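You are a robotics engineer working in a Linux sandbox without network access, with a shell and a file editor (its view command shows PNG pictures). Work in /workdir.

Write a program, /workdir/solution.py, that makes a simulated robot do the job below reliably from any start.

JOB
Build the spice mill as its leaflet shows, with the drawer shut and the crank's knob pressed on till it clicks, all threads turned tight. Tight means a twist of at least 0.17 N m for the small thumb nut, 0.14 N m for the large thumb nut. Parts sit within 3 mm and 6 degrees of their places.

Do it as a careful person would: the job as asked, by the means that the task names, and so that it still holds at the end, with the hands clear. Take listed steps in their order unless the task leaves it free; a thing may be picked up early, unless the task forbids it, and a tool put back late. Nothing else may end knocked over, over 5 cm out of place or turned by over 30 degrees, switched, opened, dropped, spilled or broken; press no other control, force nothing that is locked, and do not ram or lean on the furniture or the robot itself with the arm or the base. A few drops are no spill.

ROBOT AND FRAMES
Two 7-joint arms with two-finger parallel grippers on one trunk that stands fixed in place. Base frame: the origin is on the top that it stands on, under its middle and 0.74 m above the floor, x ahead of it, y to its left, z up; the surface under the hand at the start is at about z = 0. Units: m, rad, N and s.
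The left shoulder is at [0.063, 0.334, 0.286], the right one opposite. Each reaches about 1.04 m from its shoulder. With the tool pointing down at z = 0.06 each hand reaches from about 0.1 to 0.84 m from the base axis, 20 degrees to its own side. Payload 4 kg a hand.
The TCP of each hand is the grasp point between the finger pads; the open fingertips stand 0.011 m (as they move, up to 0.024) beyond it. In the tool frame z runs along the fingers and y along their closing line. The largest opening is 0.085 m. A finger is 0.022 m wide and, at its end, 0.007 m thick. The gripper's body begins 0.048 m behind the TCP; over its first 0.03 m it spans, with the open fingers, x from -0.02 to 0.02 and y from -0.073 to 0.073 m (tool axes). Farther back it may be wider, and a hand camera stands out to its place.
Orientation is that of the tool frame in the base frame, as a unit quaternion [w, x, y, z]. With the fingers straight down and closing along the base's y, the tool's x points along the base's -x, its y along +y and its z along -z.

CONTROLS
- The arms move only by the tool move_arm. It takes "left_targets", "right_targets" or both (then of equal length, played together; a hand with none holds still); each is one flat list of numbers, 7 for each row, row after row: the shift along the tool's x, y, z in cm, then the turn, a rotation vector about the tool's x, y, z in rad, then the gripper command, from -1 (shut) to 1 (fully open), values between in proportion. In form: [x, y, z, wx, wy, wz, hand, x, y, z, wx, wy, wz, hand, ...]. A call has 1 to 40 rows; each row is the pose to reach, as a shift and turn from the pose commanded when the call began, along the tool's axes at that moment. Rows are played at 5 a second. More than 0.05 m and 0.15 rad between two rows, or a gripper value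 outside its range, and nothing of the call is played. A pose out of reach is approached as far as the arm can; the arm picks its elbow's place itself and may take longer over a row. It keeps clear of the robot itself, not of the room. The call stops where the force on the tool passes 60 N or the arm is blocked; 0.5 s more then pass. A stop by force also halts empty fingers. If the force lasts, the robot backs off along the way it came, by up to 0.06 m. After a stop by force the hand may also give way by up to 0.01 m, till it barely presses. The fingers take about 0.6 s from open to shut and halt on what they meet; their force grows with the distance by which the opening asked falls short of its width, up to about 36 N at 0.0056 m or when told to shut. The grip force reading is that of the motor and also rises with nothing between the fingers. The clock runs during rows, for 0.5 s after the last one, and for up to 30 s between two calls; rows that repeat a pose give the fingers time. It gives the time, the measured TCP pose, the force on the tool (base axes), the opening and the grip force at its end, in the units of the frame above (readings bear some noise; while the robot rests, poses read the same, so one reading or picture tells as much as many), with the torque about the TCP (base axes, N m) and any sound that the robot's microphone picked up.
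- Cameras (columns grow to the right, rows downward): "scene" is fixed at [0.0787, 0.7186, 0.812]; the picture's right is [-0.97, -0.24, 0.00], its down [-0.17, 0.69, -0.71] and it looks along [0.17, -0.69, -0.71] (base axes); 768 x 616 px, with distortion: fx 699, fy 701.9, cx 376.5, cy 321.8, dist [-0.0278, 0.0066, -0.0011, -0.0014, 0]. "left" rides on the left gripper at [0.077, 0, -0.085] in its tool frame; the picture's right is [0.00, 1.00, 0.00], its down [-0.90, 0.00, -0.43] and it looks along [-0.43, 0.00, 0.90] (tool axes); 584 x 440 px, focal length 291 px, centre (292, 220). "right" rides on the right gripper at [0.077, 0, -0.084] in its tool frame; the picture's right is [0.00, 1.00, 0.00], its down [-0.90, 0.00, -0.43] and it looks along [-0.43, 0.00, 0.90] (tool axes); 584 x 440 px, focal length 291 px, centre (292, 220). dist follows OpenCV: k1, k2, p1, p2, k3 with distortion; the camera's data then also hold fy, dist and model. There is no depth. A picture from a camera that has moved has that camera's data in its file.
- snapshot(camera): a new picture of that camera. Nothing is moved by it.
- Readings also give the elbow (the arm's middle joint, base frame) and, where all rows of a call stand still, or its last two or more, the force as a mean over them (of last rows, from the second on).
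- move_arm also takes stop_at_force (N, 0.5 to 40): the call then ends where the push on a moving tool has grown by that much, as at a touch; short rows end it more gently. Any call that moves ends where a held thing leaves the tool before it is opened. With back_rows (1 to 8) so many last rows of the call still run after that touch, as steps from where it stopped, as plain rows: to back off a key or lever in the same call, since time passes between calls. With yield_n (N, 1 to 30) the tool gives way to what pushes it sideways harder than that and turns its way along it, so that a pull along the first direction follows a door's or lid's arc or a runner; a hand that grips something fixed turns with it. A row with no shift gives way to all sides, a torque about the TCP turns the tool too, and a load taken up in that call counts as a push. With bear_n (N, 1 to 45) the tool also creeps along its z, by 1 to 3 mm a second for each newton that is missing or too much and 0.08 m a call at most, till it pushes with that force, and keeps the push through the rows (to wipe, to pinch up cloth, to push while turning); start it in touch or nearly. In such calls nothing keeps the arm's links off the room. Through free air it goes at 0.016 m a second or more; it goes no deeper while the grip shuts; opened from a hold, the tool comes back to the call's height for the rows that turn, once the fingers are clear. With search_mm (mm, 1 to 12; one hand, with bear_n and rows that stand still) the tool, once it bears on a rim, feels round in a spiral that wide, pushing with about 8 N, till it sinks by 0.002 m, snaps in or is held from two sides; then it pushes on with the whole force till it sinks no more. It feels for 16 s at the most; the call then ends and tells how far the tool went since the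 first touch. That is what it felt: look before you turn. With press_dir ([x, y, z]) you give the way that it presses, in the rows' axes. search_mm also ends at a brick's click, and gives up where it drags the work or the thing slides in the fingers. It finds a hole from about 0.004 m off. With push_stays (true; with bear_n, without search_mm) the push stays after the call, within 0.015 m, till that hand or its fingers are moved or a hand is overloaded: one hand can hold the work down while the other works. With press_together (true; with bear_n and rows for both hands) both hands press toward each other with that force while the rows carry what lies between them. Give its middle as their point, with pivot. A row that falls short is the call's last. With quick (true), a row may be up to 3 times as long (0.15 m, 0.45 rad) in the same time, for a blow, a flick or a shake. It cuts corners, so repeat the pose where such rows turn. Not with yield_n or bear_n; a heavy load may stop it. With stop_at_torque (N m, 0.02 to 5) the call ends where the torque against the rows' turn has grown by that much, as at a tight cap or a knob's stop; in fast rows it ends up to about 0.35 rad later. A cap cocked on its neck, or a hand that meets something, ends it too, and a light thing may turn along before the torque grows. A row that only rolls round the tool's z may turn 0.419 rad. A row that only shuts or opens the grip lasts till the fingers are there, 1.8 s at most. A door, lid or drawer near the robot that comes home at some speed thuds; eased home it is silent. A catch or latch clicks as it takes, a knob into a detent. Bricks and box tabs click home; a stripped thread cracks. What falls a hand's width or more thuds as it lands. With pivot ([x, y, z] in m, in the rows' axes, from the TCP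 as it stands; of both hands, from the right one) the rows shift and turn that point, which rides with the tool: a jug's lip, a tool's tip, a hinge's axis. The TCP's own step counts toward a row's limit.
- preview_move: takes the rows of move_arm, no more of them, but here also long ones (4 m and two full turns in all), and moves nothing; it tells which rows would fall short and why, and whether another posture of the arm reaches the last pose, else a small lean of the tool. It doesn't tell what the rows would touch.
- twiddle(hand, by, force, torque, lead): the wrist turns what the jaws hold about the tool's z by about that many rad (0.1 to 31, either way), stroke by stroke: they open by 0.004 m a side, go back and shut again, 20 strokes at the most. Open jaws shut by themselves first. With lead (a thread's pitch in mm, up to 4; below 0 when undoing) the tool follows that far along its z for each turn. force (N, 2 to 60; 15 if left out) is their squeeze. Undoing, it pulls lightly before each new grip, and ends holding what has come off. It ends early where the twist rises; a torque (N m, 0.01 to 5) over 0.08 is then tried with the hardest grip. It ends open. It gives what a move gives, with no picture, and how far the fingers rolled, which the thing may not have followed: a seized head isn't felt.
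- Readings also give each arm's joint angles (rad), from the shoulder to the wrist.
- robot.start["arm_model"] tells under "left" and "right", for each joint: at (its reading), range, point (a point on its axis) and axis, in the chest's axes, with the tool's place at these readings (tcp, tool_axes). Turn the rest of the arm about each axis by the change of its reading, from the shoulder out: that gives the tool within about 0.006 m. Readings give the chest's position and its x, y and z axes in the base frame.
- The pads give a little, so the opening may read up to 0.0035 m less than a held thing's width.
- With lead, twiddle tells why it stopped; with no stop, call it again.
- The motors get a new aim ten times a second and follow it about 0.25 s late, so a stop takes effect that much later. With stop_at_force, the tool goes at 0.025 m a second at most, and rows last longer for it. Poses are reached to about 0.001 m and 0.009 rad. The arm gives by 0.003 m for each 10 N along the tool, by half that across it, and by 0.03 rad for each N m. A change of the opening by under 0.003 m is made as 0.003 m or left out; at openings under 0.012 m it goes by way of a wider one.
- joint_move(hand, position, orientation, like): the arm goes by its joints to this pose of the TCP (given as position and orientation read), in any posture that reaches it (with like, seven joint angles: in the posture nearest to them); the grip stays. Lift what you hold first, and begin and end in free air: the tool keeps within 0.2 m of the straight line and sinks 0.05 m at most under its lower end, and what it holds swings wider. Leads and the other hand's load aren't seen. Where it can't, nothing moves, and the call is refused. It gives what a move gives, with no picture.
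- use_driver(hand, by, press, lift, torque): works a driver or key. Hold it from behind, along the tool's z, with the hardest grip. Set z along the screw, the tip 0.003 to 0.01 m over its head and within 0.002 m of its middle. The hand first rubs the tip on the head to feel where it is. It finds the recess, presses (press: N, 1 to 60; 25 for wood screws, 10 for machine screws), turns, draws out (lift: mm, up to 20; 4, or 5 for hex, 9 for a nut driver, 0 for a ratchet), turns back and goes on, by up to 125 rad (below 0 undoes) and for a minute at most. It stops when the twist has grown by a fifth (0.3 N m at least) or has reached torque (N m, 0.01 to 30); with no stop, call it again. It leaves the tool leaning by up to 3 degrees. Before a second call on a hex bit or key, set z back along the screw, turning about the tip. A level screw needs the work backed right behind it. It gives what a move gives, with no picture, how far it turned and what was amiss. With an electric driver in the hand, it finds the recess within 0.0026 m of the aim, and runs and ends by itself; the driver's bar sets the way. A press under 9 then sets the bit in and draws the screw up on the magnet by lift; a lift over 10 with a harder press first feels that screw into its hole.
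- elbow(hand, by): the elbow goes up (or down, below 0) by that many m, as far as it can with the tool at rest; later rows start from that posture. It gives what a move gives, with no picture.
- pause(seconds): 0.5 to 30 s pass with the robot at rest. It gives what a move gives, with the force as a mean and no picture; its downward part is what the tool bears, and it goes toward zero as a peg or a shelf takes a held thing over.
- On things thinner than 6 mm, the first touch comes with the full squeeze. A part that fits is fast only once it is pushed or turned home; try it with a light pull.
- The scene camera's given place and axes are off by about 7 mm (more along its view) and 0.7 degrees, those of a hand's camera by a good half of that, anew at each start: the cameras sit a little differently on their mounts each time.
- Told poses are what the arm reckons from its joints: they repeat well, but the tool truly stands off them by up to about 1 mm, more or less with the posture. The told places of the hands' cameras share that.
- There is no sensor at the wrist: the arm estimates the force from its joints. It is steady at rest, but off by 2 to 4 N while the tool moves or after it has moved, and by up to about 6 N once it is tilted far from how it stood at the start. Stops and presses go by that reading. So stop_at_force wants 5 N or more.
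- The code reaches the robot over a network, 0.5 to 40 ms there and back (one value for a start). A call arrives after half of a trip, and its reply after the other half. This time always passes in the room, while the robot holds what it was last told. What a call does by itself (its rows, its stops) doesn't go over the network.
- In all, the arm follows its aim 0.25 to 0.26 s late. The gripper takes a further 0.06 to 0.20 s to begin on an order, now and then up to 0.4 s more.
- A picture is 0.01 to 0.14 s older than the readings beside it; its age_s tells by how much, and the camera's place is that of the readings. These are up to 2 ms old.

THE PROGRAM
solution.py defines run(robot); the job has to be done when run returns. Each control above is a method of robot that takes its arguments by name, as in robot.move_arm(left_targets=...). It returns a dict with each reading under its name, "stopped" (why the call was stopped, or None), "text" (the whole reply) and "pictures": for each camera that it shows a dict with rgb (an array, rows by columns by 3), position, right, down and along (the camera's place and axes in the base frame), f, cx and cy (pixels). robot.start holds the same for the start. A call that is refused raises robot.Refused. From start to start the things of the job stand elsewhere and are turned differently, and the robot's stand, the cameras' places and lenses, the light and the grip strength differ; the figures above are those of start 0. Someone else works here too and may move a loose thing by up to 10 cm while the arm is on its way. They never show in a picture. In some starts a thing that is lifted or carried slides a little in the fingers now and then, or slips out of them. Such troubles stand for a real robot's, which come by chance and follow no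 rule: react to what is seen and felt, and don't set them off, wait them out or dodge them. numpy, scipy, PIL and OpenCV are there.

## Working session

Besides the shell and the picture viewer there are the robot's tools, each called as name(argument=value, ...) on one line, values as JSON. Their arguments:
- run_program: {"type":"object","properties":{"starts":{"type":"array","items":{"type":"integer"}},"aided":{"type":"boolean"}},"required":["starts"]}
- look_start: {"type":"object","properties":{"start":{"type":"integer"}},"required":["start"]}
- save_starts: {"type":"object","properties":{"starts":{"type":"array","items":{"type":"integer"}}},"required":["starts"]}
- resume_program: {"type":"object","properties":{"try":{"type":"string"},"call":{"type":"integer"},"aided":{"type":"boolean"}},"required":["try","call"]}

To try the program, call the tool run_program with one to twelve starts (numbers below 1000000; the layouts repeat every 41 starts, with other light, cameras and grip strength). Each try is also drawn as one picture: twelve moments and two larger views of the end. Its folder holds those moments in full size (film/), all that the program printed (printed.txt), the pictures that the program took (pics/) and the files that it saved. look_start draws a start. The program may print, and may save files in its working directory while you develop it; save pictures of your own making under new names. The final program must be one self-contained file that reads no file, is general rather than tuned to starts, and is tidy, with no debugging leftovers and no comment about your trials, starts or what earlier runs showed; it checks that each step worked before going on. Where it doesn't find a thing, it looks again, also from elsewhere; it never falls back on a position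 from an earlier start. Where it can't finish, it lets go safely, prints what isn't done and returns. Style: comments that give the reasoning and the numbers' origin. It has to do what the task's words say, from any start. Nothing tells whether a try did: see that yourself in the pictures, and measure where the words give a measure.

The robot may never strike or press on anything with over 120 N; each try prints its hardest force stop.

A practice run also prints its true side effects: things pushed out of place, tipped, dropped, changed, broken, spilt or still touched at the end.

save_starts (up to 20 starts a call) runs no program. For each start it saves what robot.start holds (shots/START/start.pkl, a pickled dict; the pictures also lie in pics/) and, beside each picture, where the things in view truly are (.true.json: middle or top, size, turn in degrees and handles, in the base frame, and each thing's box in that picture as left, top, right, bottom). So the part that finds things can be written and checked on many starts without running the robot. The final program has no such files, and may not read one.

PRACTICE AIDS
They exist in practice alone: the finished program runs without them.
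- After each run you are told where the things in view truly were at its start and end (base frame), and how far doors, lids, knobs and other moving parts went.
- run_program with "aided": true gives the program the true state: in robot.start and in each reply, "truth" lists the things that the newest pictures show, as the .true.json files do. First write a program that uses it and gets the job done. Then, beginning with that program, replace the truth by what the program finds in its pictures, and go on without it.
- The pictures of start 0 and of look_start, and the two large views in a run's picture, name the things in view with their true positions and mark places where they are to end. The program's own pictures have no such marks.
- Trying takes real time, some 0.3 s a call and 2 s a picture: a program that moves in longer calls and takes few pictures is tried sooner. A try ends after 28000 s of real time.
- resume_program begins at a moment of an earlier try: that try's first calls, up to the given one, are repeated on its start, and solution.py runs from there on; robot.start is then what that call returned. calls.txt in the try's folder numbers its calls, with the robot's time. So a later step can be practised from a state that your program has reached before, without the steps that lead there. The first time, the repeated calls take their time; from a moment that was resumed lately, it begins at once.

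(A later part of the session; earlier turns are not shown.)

```bash
cd /workdir && ls && wc -l src/*.py
```

```text
L
LL
LQ
a.txt
b.txt
build.py
cal.pkl
cal.py
dev
e.py
geo.py
lib.py
log.txt
millfit.py
mont.py
partfit.py
pics
rectify.py
runs
shots
solution.py
src
start0
stats.py
stats2.py
strips.pkl
sub.py
t1.py
t10.py
t11.py
t12.py
t13.py
t14.py
t15.py
t16.py
t17.py
t18.py
t19.py
t2.py
t20.py
t21.py
t22.py
t23.py
t24.py
t25.py
t26.py
t27.py
t28.py
t29.py
t3.py
t4.py
t5.py
t6.py
t7.py
t8.py
t9.py
v
zoom.py
  127 src/10_geometry.py
  248 src/20_shapes.py
  339 src/30_vision.py
  226 src/40_scene.py
  111 src/45_seats.py
  300 src/50_plan.py
  141 src/60_arm.py
  507 src/70_job.py
 1999 total
```

```bash
cd /workdir && cat src/70_job.py | head -450
```

```text
# ---------------------------------------------------------------- the job

class Job:
    """Builds the mill, one seat after the other."""

    TRIES = 12          # moves for one seat, those that only make room included
    LOOK = 0.06         # how far over a grasp the hand stops for a picture

    def __init__(self, robot):
        self.arm, self.scene = Arm(robot), Scene()
        self.move = None            # the move under way
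        self.held = None            # the part's pose in the tool frame while it is in the hand
        self.seated, self.finished = {}, []

    def build(self):
        self.look_round()
        for seat in SEATS:
            if isinstance(seat, KnobSeat):
                self.persist(self.sight_crank, seat)
            self.persist(self.place, seat)
            self.persist(self.secure, seat)
            self.finished.append(seat)
        self.retreat()

    def persist(self, step, seat):
        """Repeat a step until it says that it is done, recovering from what goes wrong."""
        last = 'too much was in the way'
        for _ in range(self.TRIES):
            try:
                self.recover()
                if step(seat):
                    return
            except Mishap as mishap:
                last = mishap
                self.note(mishap)
        raise Trouble(f'the {seat.kind.name} did not go on: {last}')

    # ---- looking

    def look(self):
        return View(self.arm.picture(), self.scene.camera, self.arm.gap)

    def look_from(self, x, y, yaw, z=0.3):
        """A picture with the hand upright and wide open, as near to this pose as it can stand."""
        out = vec(x, y, 0) - SHOULDER * (1, 1, 0)
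        farthest = np.sqrt(0.7 ** 2 - (z + HAND - SHOULDER[2]) ** 2)
        place = SHOULDER * (1, 1, 0) + out / norm(out) * np.clip(norm(out), 0.2, farthest) + z * UP
        stands = (tool_pose(place, yaw + turn) for turn in (0, 0.15, -0.15, 0.3, -0.3))
        self.arm.jaws(0.085)
        self.arm.jump(next(tool for tool in stands if reachable([tool])))
        return self.look()

    def survey(self, turn=0.0):
        """Six pictures that cover the table: three that look ahead and three that look back."""
        y = self.scene.mill.pose.p[1]
        stands = [(0.48, 0.25, 0), (0.49, 0, 0), (0.47, -0.22, 0),
                  (0.25, -0.25, PI), (0.25, 0, PI), (0.24, 0.27, PI)]
        return [self.look_from(x, y + aside, yaw + turn) for x, aside, yaw in stands]

    def look_round(self):
        """Find the mill, calibrate the camera on it, and find the room and the parts."""
        arm, scene = self.arm, self.scene
        arm.park_the_other()
        arm.jaws(0.085)
        views = [self.look()]
        for yaw in (0.6, -0.6, PI / 2, -PI / 2):
            if scene.find_mill(views[-1]):
                break
            views = [self.look_from(0.32, -0.28, yaw, z=0.42)]
        if not (scene.mill or scene.find_mill(views[-1])):
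            raise Trouble('the mill is not to be seen')
        # The hand may start over the counter: it stays high until it is over the mill.
        views.append(self.look_from(*scene.mill.pose.p[:2], np.copysign(0.5, -arm.joints[6]), z=0.42))
        for turn in (0, 0.5):
            views += self.survey(turn)
            if scene.calibrate(views) and scene.find_room(views):
                break
        else:
            raise Trouble('the mill and its surroundings can not be made out')
        for part in scene.parts:
            scene.locate(part, None, views, scene.zone(LAID_OUT))
        scene.find_strays(views)

    def hunt(self, part, seat):
        """Look for a lost part: round its last place from three sides, then all over the table."""
        scene, views = self.scene, []
        zone = scene.zone(LAID_OUT + 0.12)      # it may have been moved by 10 cm
        if part.pose:
            near = [np.clip((at - 0.17, at + 0.17), *ends) for at, ends in zip(part.middle, zone)]
            turn = -np.copysign(PI / 2, self.arm.joints[6])     # away from the wrist's nearer end
            for yaw in self.arm.pose.yaw + turn * np.arange(3):
                x, y, _ = part.middle - 0.08 * heading(yaw)
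                x, y = np.clip(x, 0.22, 0.49), max(y, scene.counter + 0.13)
                views.append(self.look_from(x, y, yaw))
                if len(views) > 1 and scene.locate(part, seat, views, near):
                    return True
        part.fell = True
        for turn in (0.3, -0.6):
            views += self.survey(turn)
            if scene.locate(part, seat, views, zone):
                return True
            part.not_at = []    # it may just have been hidden from the closer look
        return False

    # ---- putting a part on its seat

    def place(self, seat):
        """Make one move toward having a part on this seat; says whether it is there now."""
        for part in self.scene.parts:
            # One that isn't needed yet may still turn up, once the table is emptier.
            if part.state == Part.LOST and (part.kind is seat.kind or not part.missed):
                part.missed = not self.hunt(part, seat)
                if part.kind is seat.kind and not part.missed and self.take_as_seated(part, seat):
                    return True
        self.carry_out(self.next_move(seat))
        return seat in self.seated

    def next_move(self, seat):
        """The move to the seat if it is free, else the move that makes it possible."""
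        scene = self.scene
        parts = [part for part in scene.loose() if part.kind is seat.kind]
        if not parts:
            raise Trouble(f'the {seat.kind.name} is not to be found')
        direct = sorted(filter(None, (Planner(scene, part).to_seat(seat) for part in parts)),
                        key=lambda move: move.cost)
        if direct and not direct[0].blockers:
            return direct[0]
        return self.way_out([p for move in direct[:1] for p in scene.parts if p in move.blockers], parts, seat)

    def way_out(self, blockers, wanted=(), seat=None):
        """A move that puts one of these parts on a free place, or else one that is in their way."""
        scene, queue = self.scene, [*blockers, *wanted]
        shun = [scene.mill.pose((x, 0, 0)) for x in (0, -0.08, -0.14)]
        for part in queue:
            move = Planner(scene, part).to_table(seat if part in wanted else None,
                                                 shun + [p.middle for p in wanted if p is not part])
            if move and not move.blockers:
                return move
            queue += [p for p in scene.parts if move and p in move.blockers and p not in queue]
        raise Trouble(f'there is no way to take the {queue[0].kind.name}')

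    def carry_out(self, move):
        self.move = move
        if self.pick(move):
            self.arm.move(move.way_over)
            if not move.seat:
                self.set_down(move.goal)
            elif isinstance(move.seat, DrawerSeat):
                self.slide_in(move.seat, move.goal)
            else:
                self.thread_on(move.seat, move.goal)

    def pick(self, move):
        """Take the part after a close look; says no if that look showed it to be elsewhere."""
        arm, scene, part, grasp = self.arm, self.scene, move.part, move.grasp
        arm.jump(move.way_in[0])
        arm.opening = grasp.hold.opening
        above = grasp.tool.at_height(min(grasp.tool.p[2] + self.LOOK, move.way_in[-1].p[2]))
        arm.move(move.way_in + glide(move.way_in[-1], above))
        view = self.look()
        scene.review(view, part)
        quality, pose = scene.refit(part, [view])
        if quality < SEEN:
            part.state = Part.LOST
            part.not_at.append(part.middle)
            part.failed.append(grasp.tool)
            return False
        if part.kind.turns == 0 and abs(pose.R[2, 2]) > 0.9:
            pose = Pose(pose.p, part.pose.R)
        tool, part.pose = pose * part.pose.inverse() * grasp.tool, pose
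        arm.move([tool.at_height(above.p[2])])
        if arm.feel(tool, 10):
            raise Mishap('the fingers met something on their way down')
        arm.jaws(0)
        if not grasp.hold.least < arm.gap < grasp.hold.width + 1.5 * MM:
            raise Mishap('the jaws did not close on the part as they should')
        part.state, self.held = Part.HELD, arm.pose.inverse() * tool * grasp.held
        self.held.p[1] = grasp.held.p[1]        # the jaws have centred it
        self.lift(0.02)
        return True

    def lift(self, height):
        self.arm.follow(glide(self.arm.aim, self.arm.aim.raised(height), 0.01))

    def holding(self):
        """The held part's pose now."""
        if self.arm.gap < self.move.grasp.hold.least:
            raise Slip('the jaws are empty')
        return self.arm.pose * self.held

    def take_aim(self, goal):
        """Hover with the part at `goal` and look at it and the mill in the same picture.

        That shows whether the part has slid in the fingers, and by how much the arm's reckoning
        is off here. Gives the shift by which to correct places on the mill.
        """
        scene, kind = self.scene, self.move.part.kind
        self.arm.move([goal * self.held.inverse()])
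        view, pose = self.look(), self.holding()
        # A part that looks a hair smaller than its model seems farther off. So the fit may move
        # it along the line of sight, but only the rest of its shift is believed.
        side, sight = view.tool.R[:, 1], pose(kind.middle) - view.eye.p
        ways = np.array([3 * MM * UP, MM * np.cross(side, UP), 0.2 * MM * side, 0.05 * sight])
        free = freedoms(ways, [0.03 * side] + [0.02 * UP] * bool(kind.turns))
        slides = -UP * np.arange(-2 * MM, 10 * MM, MM)[:, None]
        slid = pose.shifted(slides[scan(kind, pose, slides, [view], [view.open]).argmax()])
        fits = [fit(kind, start, [view], scene.things(), free, (3, 2, 1.5)) for start in (pose, slid)]
        qualities = [match(kind, found, [view], scene.things())[0] for found in fits]
        if max(qualities) > SEEN:
            found = fits[1] if qualities[1] > qualities[0] + 0.05 else fits[0]
            shares = (found(kind.middle) - pose(kind.middle)) @ np.linalg.pinv(ways)
            pose = found.shifted(-shares[3] * ways[3])
            self.held = view.tool.inverse() * pose
        mill = fit(MILL, scene.mill.pose, [view], scene.things(scene.mill) + [Thing(kind, pose)],
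                   freedoms(0.5 * MM * np.eye(3)), (2.5, 2, 1.5))
        return mill.p - scene.mill.pose.p

    def feed(self, seat, goal):
        """Move the held part on to `goal`: slowly where it can catch, feeling round if it does.

        Says whether something stopped it in the last stretch.
        """
        arm, start, way = self.arm, self.arm.aim, seat.way(self.scene)
        catches = seat.catches - seat.short
        enough = max(seat.snug, min(5 * MM, catches.min() / 2))

        def left():
            return (goal.p - self.holding().p) @ way

        def tool(distance):
            return aim.shifted(-way * distance) * self.held.inverse()

        aim, retries, stuck_at = goal, list(seat.retries), np.inf
        for _ in range(len(retries) + 2 * len(catches)):
            touched = arm.follow([tool(d) for d in feeding_steps(left(), catches)], stop_at_force=7)
            caught = left()
            if caught < enough:
                return touched
            if way[2] < 0 and caught < stuck_at - 3 * MM:   # a new catch: feel round on it
                arm.bear_down(9, search_mm=4 if caught > catches.max() - 3 * MM else 2)
                if caught - left() < 1.5 * MM:
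                    arm.stir(2 * seat.play)
            if caught - left() > 1.5 * MM:      # past it: go on where the part has found its way
                aim = aim.shifted(self.holding().p + way * left() - aim.p)
            elif retries:
                aim, stuck_at = goal * retries.pop(0), caught
                arm.move([arm.pose.shifted(-way * 4 * MM), tool(left() + 4 * MM)])
            else:
                break
        arm.follow(glide(arm.aim, start, 0.01))
        raise Mishap(f'the {seat.kind.name} stays caught')

    def thread_on(self, seat, goal):
        """Lower the held part over its rod, stud or pin, and let it go there."""
        arm = self.arm
        goal = goal.shifted(self.take_aim(goal.raised(seat.catches.max() + 0.012)))
        if self.feed(seat, goal.raised(seat.short)) and seat.snug:
            if self.holding().p[2] - goal.p[2] > 6.5 * MM:
                arm.stir(0)
            for force in (45, 3):   # the most that a fit takes; then ease off, or the hand would lunge
                arm.bear_down(force)
        if seat.kind is CRANK:      # it went on as the square stood, and now turns that
            pose = self.holding()
            arm.move([arm.pose.turned(wrap(goal.yaw - pose.yaw) * UP, pose.p)])
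        if isinstance(seat, NutSeat):
            self.start_thread(seat)
        self.let_go()
        self.check_seat(seat)

    def start_thread(self, seat):
        """Give the nut its first turn in one grip, and try it with a light pull."""
        arm = self.arm
        for _ in range(2):
            arm.bear_down(4, [arm.pose * Pose(R=rot_z(seat.FIRST_TURN / 24 * i)) for i in range(1, 13)])
        if not arm.follow(glide(arm.aim, arm.aim.raised(6 * MM), 0.5 * MM), stop_at_force=8):
            arm.move(glide(arm.aim, self.move.tool.at_height(arm.aim.p[2] + 0.01), long_way=True))
            raise Mishap('the thread did not take')

    def slide_in(self, seat, goal):
        """Bring the drawer down in front of the mill and feed it in until it lies there by itself."""
        arm = self.arm
        goal = goal.shifted(self.take_aim(goal.raised(0.04)))
        if arm.feel(goal * self.held.inverse(), 10):
            raise Mishap('something stands in front of the mill')
        self.feed(seat, seat.stages(goal)[-1])
        arm.feel(arm.aim.raised(MM - seat.LIFT), 6)
        self.let_go()
        self.check_seat(seat)

    def set_down(self, goal):
        """Put the held part on the table."""
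        tool, part = goal * self.held.inverse(), self.move.part
        self.arm.move([tool.raised(0.03)])
        if self.arm.feel(tool, 8):
            self.arm.bear_down(5)       # after a touch the hand backs off by some millimetres
        part.fell = bool(goal(part.kind.points)[:, 2].min() > 3 * MM)
        self.let_go()
        part.pose = goal.raised(-goal(part.kind.points)[:, 2].min())
        quality, pose = self.scene.refit(part, [self.look()])
        part.state, part.pose = (Part.LOOSE, pose) if quality > SEEN else (Part.LOST, part.pose)
        part.failed, part.not_at = [], []

    def let_go(self):
        """Open the jaws and rise until the camera sees the part."""
        part = self.move.part
        if self.held:
            part.pose = self.holding()
        part.state, self.held = Part.LOST, None     # until a picture shows it
        self.arm.jaws(self.move.grasp.hold.opening)
        self.lift(0.02)
        self.arm.move([self.arm.aim.raised(0.03)])

    def check_seat(self, seat):
        """See whether the part that was just let go is on its seat."""
        part = self.move.part
        quality, pose = self.scene.along_seat(part, seat, [self.look()])
        part.fell = True
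        if quality > SEEN:
            part.pose, part.state = pose, Part.LOOSE
            self.take_as_seated(part, seat)

    def take_as_seated(self, part, seat):
        """Count the part as mounted if the place where it was seen is this seat; says if it is."""
        home, way, pose = seat.pose(self.scene), seat.way(self.scene), part.pose
        short = (home.p - pose.p) @ way
        aside = norm(home.p - pose.p - short * way)
        if aside < 3 * MM and short < seat.slack and pose.R[2, 2] > 0.99:
            part.pose, part.state = Pose(home.p, pose.R), Part.MOUNTED
            self.seated[seat] = part
        return seat in self.seated

    # ---- pushing home

    def secure(self, seat):
        if isinstance(seat, DrawerSeat):
            return self.shut_drawer(seat)
        if isinstance(seat, NutSeat):
            return self.tighten(seat)
        if isinstance(seat, KnobSeat):
            return self.press_knob(seat)
        return True

    def reach_for(self, part, tips, stances, gap=0):
        """Bring the fingertips over the first of these places, standing so that all are in reach.

        Gives the tool's poses for them, or None if something had to be put aside first.
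        """
        planner, options = Planner(self.scene, part), []
        for angles in stances:
            tool = tool_pose((0, 0, 0), *angles)
            tools = [tool.shifted(tip - fingertip(gap) * tool.R[:, 2]) for tip in tips]
            costs, blockers = zip(*(planner.hand_cost(tool, gap) for tool in tools))
            options.append((sum(costs), set().union(*blockers), tools))
        for cost, blockers, tools in sorted(options, key=lambda option: option[0]):
            path = cost < np.inf and planner.way_in(tools[0], gap)
            if path and blockers:
                self.carry_out(self.way_out([p for p in self.scene.parts if p in blockers]))
                return None
            if path:
                self.arm.jump(path[0])
                self.arm.opening = gap
                self.arm.move(path + [tools[0].raised(0.045)])
                return tools
        raise Trouble(f'there is no way to reach the {part.kind.name}')

    def shut_drawer(self, seat):
        """Push the drawer's knob with the pads' sides, gently and then firmly, until it is flush."""
        arm, scene, part = self.arm, self.scene, self.seated[seat]
        home, way = seat.pose(scene), seat.way(scene)
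        shut = home(vec(-46, 0, 17) * MM) - way * PAD_HALF      # the tips pass the knob's middle by 4 mm
        stances = itertools.product(home.yaw + np.r_[spread(0.3, 0.15), PI + spread(0.3, 0.15)], [0], spread(0.8, 0.2))
        tools = self.reach_for(part, [shut - way * (seat.slack + 0.008), shut], stances)
        if not tools:
            return False
        start, end = tools
        if arm.feel(start, 10):
            raise Mishap('something stands in front of the drawer')
        for force in (12, 25, 40):
            arm.feel(end.shifted(way * (1 + 0.3 * force) * MM), force)
            if (arm.pose.p - end.p) @ way > -3 * MM:
                break
        arm.follow(glide(arm.aim, arm.aim.shifted(-0.02 * way), 0.01))
        arm.move([arm.aim.raised(0.08)])
        arm.jaws(0.06)
        if self.standing_off(seat) > 2 * MM:
            raise Mishap('the drawer is not shut')
        return True

    def standing_off(self, seat):
        """How far a picture from here shows the part on this seat to be short of it."""
        scene, part = self.scene, self.seated[seat]
        shape = DRAWER_KNOB if part.kind is DRAWER else part.kind
        quality, pose = scene.along_seat(part, seat, [self.look()], shape)
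        if quality < SEEN:
            raise Mishap(f'the {part.kind.name} is not to be seen on its seat')
        return (seat.pose(scene).p - pose.p) @ seat.way(scene)

    def tighten(self, seat):
        """Turn a nut down until the wrist feels the twist that is asked for."""
        arm, hold = self.arm, seat.kind.holds[0]
        tools = self.reach_for(self.seated[seat], [seat.pose(self.scene)(hold.floor * UP)],
                               [[yaw] for yaw in headings(24)], hold.opening)
        if not tools:
            return False
        # Pictures show a nut 1 to 2 mm too low.
        if arm.feel(tools[0].raised(np.clip(self.standing_off(seat) + 1.5 * MM, 0, seat.short)), 10):
            raise Mishap('the fingers met something on their way down')
        for _ in range(5):      # a call lasts a minute and makes some 14 of the 40 rad
            stopped = arm.call('twiddle', hand='right', by=25, force=15, torque=seat.torque,
                               lead=seat.pitch)
            if 'torque asked for' in stopped or arm.pose.p[2] < tools[0].p[2] - 2 * MM:
                break
        self.lift(0.02)
        arm.move([tools[0].raised(0.045)])
        if 'torque asked for' not in stopped or self.standing_off(seat) > 1.5 * MM:
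            raise Mishap(f'the {seat.kind.name} is not tight')
        return True

    def sight_crank(self, seat):
        """See where the crank's pin is now: the large nut may have dragged the crank round."""
        scene = self.scene
        crank = next(part for part in scene.parts if part.kind is CRANK)
        x, y, _ = scene.mill.pose((0, -0.05, 0))
        views = [self.look_from(x - 0.05 * np.cos(yaw), y, yaw, z=0.29) for yaw in (0, PI)]
        poses = [crank.pose.turned(yaw * UP) for yaw in spread(PI, 0.02)]
        pose = max(poses, key=lambda pose: scan(CRANK, pose, np.zeros((1, 3)), views, [v.open for v in views]))
        swing = np.r_[np.cross(UP, pose(CRANK.middle) - pose.p), UP]       # about the rod
        pose = fit(CRANK, pose, views, scene.things(crank), 0.05 * swing[None], (3, 2, 1.5))
        if match(CRANK, pose, views, scene.things(crank))[0] < SEEN:
            raise Mishap('the crank is not to be seen')
        crank.pose = Pose(crank.pose.p, pose.R)
        return True

    def press_knob(self, seat):
        """Press on the knob's top, harder and harder, until it clicks."""
        arm, part = self.arm, self.seated[seat]
        top = seat.pose(self.scene)(KNOB.height * UP)
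        tools = self.reach_for(part, [top], [[yaw] for yaw in headings(24)])
        if not tools:
            return False
        arm.heard = ''
        arm.feel(tools[0].raised(-4 * MM), 6)
        for force in (20, 32, 45):
            if 'snap' not in arm.heard:
                arm.bear_down(force)
        self.lift(0.03)
        if 'snap' not in arm.heard:
            raise Trouble('the knob does not click')
```

```bash
cd /workdir && sed -n 450,510p src/70_job.py; cat src/60_arm.py src/45_seats.py
```

```text
            raise Trouble('the knob does not click')
        return True

    # ---- getting out of a mishap

    def note(self, mishap):
        """Learn from what went wrong."""
        if self.move:
            part = self.move.part
            if not isinstance(mishap, Slip):
                part.failed.append(self.move.grasp.tool)
            elif self.held:
                part.pose, part.state, part.fell = self.arm.pose * self.held, Part.LOST, True
                part.not_at, self.held = [], None

    def recover(self):
        """Put a part that is still in the hand back where it came from, and go to the hub."""
        arm, move = self.arm, self.move
        if self.held:
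            path = [move.grasp.tool] + move.way_over + [move.tool]
            here = min(range(len(path)), key=lambda i: norm(path[i].p - arm.pose.p) + 0.1 * path[i].angle_to(arm.pose))
            arm.move(path[max(min(here, len(path) - 2), 1):0:-1])
            self.set_down(move.grasp.tool * move.grasp.held)
            move.part.failed.append(move.grasp.tool)
        elif move and arm.opening < move.grasp.hold.opening:
            arm.jaws(move.grasp.hold.opening)
        elif arm.gap < arm.opening - 3 * MM:    # a control that broke off has left the jaws shut
            arm.jaws(arm.opening)
        self.move = None
        self.retreat()

    def retreat(self):
        arm = self.arm
        if norm(hub(self.scene, arm.pose).p[2:] - arm.pose.p[2:]) > 0.005 or tilt_of(arm.pose) > 0.02:
            path = Planner(self.scene).way_up(arm.pose, gripper(arm.gap).points) or [arm.pose.raised(0.1)]
            arm.move(path + glide(path[-1], upright(path[-1])))


def feeding_steps(distance, catches):
    """The distances from the goal at which rows end: 5 mm apart, but 1 mm near a catch or the goal."""
    steps = []
    while distance > 0:
        ahead = min(distance - catch for catch in [*catches, 0] if distance - catch > -3 * MM)
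        distance -= np.clip(ahead - 5 * MM, MM, 5 * MM)
        steps.append(distance)
    return steps + [-MM]


def run(robot):
    job = Job(robot)
    try:
        job.build()
    except (Trouble, Mishap) as trouble:
        print('Stopped:', trouble)
        print('Not done:', ', '.join(seat.kind.name for seat in SEATS if seat not in job.finished))
        with contextlib.suppress(Trouble, Mishap):
            if job.scene.counter is not None:
                job.recover()


# ---------------------------------------------------------------- the arm

class Mishap(Exception):
    """Something went wrong that another try may put right."""


class Slip(Mishap):
    """The part has left the fingers."""


def hand_pose(reply, hand):
    w, x, y, z = reply[hand + '_orientation']
    return Pose(reply[hand + '_position'], Rotation.from_quat([x, y, z, w]).as_matrix())


def joint_target(tool, joints):
    """The arguments of joint_move for a pose and a posture."""
    x, y, z, w = Rotation.from_matrix(tool.R).as_quat().tolist()
    return {'position': tool.p.tolist(), 'orientation': [w, x, y, z], 'like': joints.tolist()}


class Arm:
    """The right arm. Rows count from the commanded pose, which `aim` keeps track of."""

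    def __init__(self, robot):
        self.robot, self.reply = robot, robot.start
        self.aim, self.opening, self.heard = self.pose, 0.085, ''

    @property
    def pose(self):
        return hand_pose(self.reply, 'right')

    @property
    def gap(self):
        return self.reply['right_finger_gap']

    @property
    def joints(self):
        return self.reply['right_joint angles']

    def call(self, control, **arguments):
        """Use one of the robot's controls; gives why it stopped, or an empty string."""
        try:
            self.reply = getattr(self.robot, control)(**arguments)
        except self.robot.Refused as refusal:
            raise Mishap(f'{control} was refused: {refusal}') from refusal
        self.aim = self.pose
        self.heard += str(self.reply.get('heard') or '')
        stopped = self.reply['stopped'] or ''
        if 'left the tool' in stopped or 'shut on nothing' in stopped:
            raise Slip(stopped)
        return stopped

    def picture(self):
        return self.robot.snapshot(camera='right')['pictures']['right']

    def follow(self, poses, **options):
        """Play poses as rows, in as few calls as will do; says whether a touch ended them."""
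        while poses:
            start, back = self.aim, self.aim.inverse()
            # A rotation vector is ambiguous near half a turn, so a call stays under that.
            n = next((i for i, pose in enumerate(poses[:40]) if start.angle_to(pose) > 2.5), 40)
            part, poses = poses[:max(n, 1)], poses[max(n, 1):]
            rows = [np.r_[100 * step.p, rot_vector(step.R), self.opening / 0.0425 - 1]
                    for step in (back * pose for pose in part)]
            stopped = self.call('move_arm', right_targets=np.ravel(rows).tolist(), **options)
            if 'as much as was asked' in stopped:
                # The aim now lies on the rows' line, as far along as the tool got.
                nearest = min(part, key=lambda pose: norm(pose.p - self.pose.p))
                along = part[-1].p - ([start] + part)[-2].p
                along /= norm(along) + 1e-9
                self.aim = nearest.shifted(along * (along @ (self.pose.p - nearest.p)))
                return True
            if 'bear_n' not in options:
                if stopped:
                    raise Mishap(stopped)
                self.aim = part[-1]
        return False

    def move(self, poses):
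        """Go through free air. Counting from the measured pose takes out what error there is."""
        for way in (poses, poses[-1:]):
            self.aim = self.pose
            rows = [row for a, b in zip([self.aim] + way, way) for row in glide(a, b)]
            self.follow(rows + rows[-1:])
            if self.is_at(poses[-1]):
                return
        raise Mishap('the hand fell short')

    def is_at(self, tool):
        return norm(self.pose.p - tool.p) < 3.5 * MM and self.pose.angle_to(tool) < 0.03

    def feel(self, goal, force):
        """Go straight to `goal`, the last 6 mm slowly; says whether something stopped the hand."""
        along = goal.p - self.aim.p
        near = goal.shifted(-along * min(1, 6 * MM / (norm(along) + 1e-9)))
        return self.follow(glide(self.aim, near, 5 * MM) + glide(near, goal, 1.5 * MM), stop_at_force=force)

    def bear_down(self, force, poses=None, **options):
        """Creep down until the hand pushes with this force, while it stands or goes through poses."""
        self.aim = self.pose
        down = (-UP @ self.aim.R).tolist()
        self.follow(poses or [self.aim] * 8, bear_n=force, press_dir=down, **options)

    def stir(self, twist):
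        """Bear down lightly and wobble twice round, to slide a part off a ledge on its rod."""
        here = self.pose
        rounds = [here.turned(0.012 * np.cross(heading(a), UP) + twist * np.sin(a / 2) * UP)
                  .shifted(MM * heading(a)) for a in np.arange(1, 17) * PI / 4]
        self.bear_down(7, rounds + [here])

    def jaws(self, opening):
        self.opening = opening
        self.follow([self.aim])

    def jump(self, tool):
        """Take the empty hand from one hub to another by its joints.

        Rows let the elbow wander off over time; this brings it back up.
        """
        try:
            self.call('joint_move', hand='right', **joint_target(tool, posture(tool)))
        except Mishap:
            pass        # then rows have to do
        if not self.is_at(tool):
            ways = [glide(self.pose, tool, long_way=long_way) for long_way in (False, True)]
            self.move(min(ways, key=lambda way: sum(posture(pose) is None for pose in way)))

    def park_the_other(self):
        """Swing the left arm out to the left, clear of the work and of the right arm."""
        for place, yaw in (((0.25, 0.6, 0.45), 0), ((0.12, 0.66, 0.45), 2.14), ((0.3, 0.6, 0.42), PI)):
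            tool = tool_pose(place, yaw)
            try:
                self.call('joint_move', hand='left', **joint_target(tool, posture(tool, SHOULDER * (1, -1, 1))))
            except Mishap:
                continue
            if norm(hand_pose(self.reply, 'left').p - tool.p) < 0.05:
                return
        raise Trouble('the left arm can not be moved out of the way')


# ---------------------------------------------------------------- the leaflet

class Seat:
    """A part's place, in the mill's frame and in millimetres.

    catches: the heights at which the part, on its way down, meets a tip or a shoulder.
    play: how far its yaw may be off and still go on (rad). doubt: how far it may be off.
    """

    short = 0.0         # how far short of the seat the part is let go or comes to rest
    slack = 1.5 * MM    # how far short of it a picture may then show it
    snug = 10 * MM      # a part that stops this near to it is a tight fit, and gets a firm push

    def __init__(self, kind, y, z, catches, x=0, yaw=0.0, play=0.0, doubt=0.0):
        self.kind, self.local, self.play = kind, Pose(vec(x, y, z) * MM, rot_z(yaw)), play
        self.catches = (vec(*catches) - z) * MM     # as distances from the seat
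        # The offsets with which a part that stays caught is offered again.
        yaws = sorted(spread(doubt, play), key=abs)[1:] if play else [0]
        self.retries = [Pose(R=rot_z(yaw)) for yaw in yaws]

    def pose(self, scene):
        return scene.mill.pose * self.local

    def way(self, scene):
        """The direction in which the part goes on."""
        return -UP

    def goals(self, scene):
        """The poses to which the hand may bring the part down."""
        return [self.pose(scene).turned(yaw * UP) for yaw in headings(self.kind.turns or 24)]

    def stages(self, goal):
        """The poses of the part at which the hand needs room."""
        return [goal]

    def allows(self, grasp, tool):
        return not grasp.hold.rough


class DrawerSeat(Seat):
    """The drawer comes down in front of the mill, is fed in, let go and pushed shut."""

    AHEAD, LIFT = 94 * MM, 3.5 * MM     # the opening is 7.8 mm higher than the drawer
    short, slack, snug = 38 * MM, 50 * MM, 0

    def __init__(self):
        super().__init__(DRAWER, 0, 12.5, (), x=-10)
        self.catches = vec(86, 76) * MM                 # the edge of the mill's foot, and its front
        # It has 1.5 mm of play to each side.
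        self.retries = [Pose(vec(0, y, z) * MM) for y, z in (
            (-1.3, 0), (1.3, 0), (-2.6, 0), (2.6, 0), (0, 3), (-1.5, 3), (1.5, 3), (0, -2.5))]

    def way(self, scene):
        return scene.mill.pose.R[:, 0]

    def goals(self, scene):
        return [self.pose(scene) * Pose((-self.AHEAD, 0, self.LIFT))]

    def stages(self, goal):
        return [goal, goal * Pose((self.AHEAD - self.short, 0, 0))]


class NutSeat(Seat):
    """A thumb nut comes to rest on the thread's start and is screwed down from there."""

    FIRST_TURN = 4.8    # rad, made in one grip: enough for the thread to take
    slack, snug = 10 * MM, 0

    def __init__(self, kind, y, z, tip, rests_at, pitch, torque):
        super().__init__(kind, y, z, [tip])
        self.short, self.pitch, self.torque = (rests_at - z) * MM, pitch, torque

    def allows(self, grasp, tool):
        """The wrist turns the nut, so it must stand upright and have that turn in hand."""
        joints = posture(tool)
        return not grasp.hold.rough and abs(lean_of(tool)) < 0.03 and joints is not None and joints[6] > self.FIRST_TURN - 2.9


class KnobSeat(Seat):
    """The knob goes on the crank's pin, wherever the play of its square has left the crank."""

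    short, slack, snug = 4 * MM, 8 * MM, 0      # it slides on freely up to its catch

    def __init__(self):
        super().__init__(KNOB, 0, 7.7, [27.5], x=85)

    def pose(self, scene):
        return next(p.pose for p in scene.parts if p.kind is CRANK) * self.local


# The leaflet's steps in their order. The nuts get some 30 % more twist than is asked for.
SEATS = [
    DrawerSeat(),
    Seat(LOWER_BURR, 0, 66.3, [202.7, 190]),
    Seat(BUSH, 0, 80.3, [202.7, 190]),
    Seat(UPPER_BURR, 0, 81, [202.7, 190, 104.7]),
    Seat(PILLAR, -78, 66.3, [129.6]),
    Seat(PILLAR, 78, 66.3, [129.6]),
    Seat(RING, 0, 66.3, [202.7, 97, 80.3]),
    Seat(HOPPER, 0, 102.5, [202.7, 183, 166, 129.6], yaw=PI / 2, play=0.014, doubt=0.028),
    Seat(WASHER, -78, 110.6, [129.6]),
    Seat(WASHER, 78, 110.6, [129.6]),
    NutSeat(SMALL_NUT, -78, 118.5, tip=129.6, rests_at=124.5, pitch=1.0, torque=0.22),
    NutSeat(SMALL_NUT, 78, 118.5, tip=129.6, rests_at=124.5, pitch=1.0, torque=0.22),
    Seat(LID, 0, 142, [202.7, 183, 166]),
    Seat(CRANK, 0, 166, [202.7, 183], yaw=-PI / 2, play=0.07, doubt=PI / 4),
    Seat(COLLAR, 0, 183, [202.7, 190]),
    NutSeat(LARGE_NUT, 0, 191.5, tip=202.7, rests_at=199.6, pitch=1.25, torque=0.19),
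    KnobSeat()]
```

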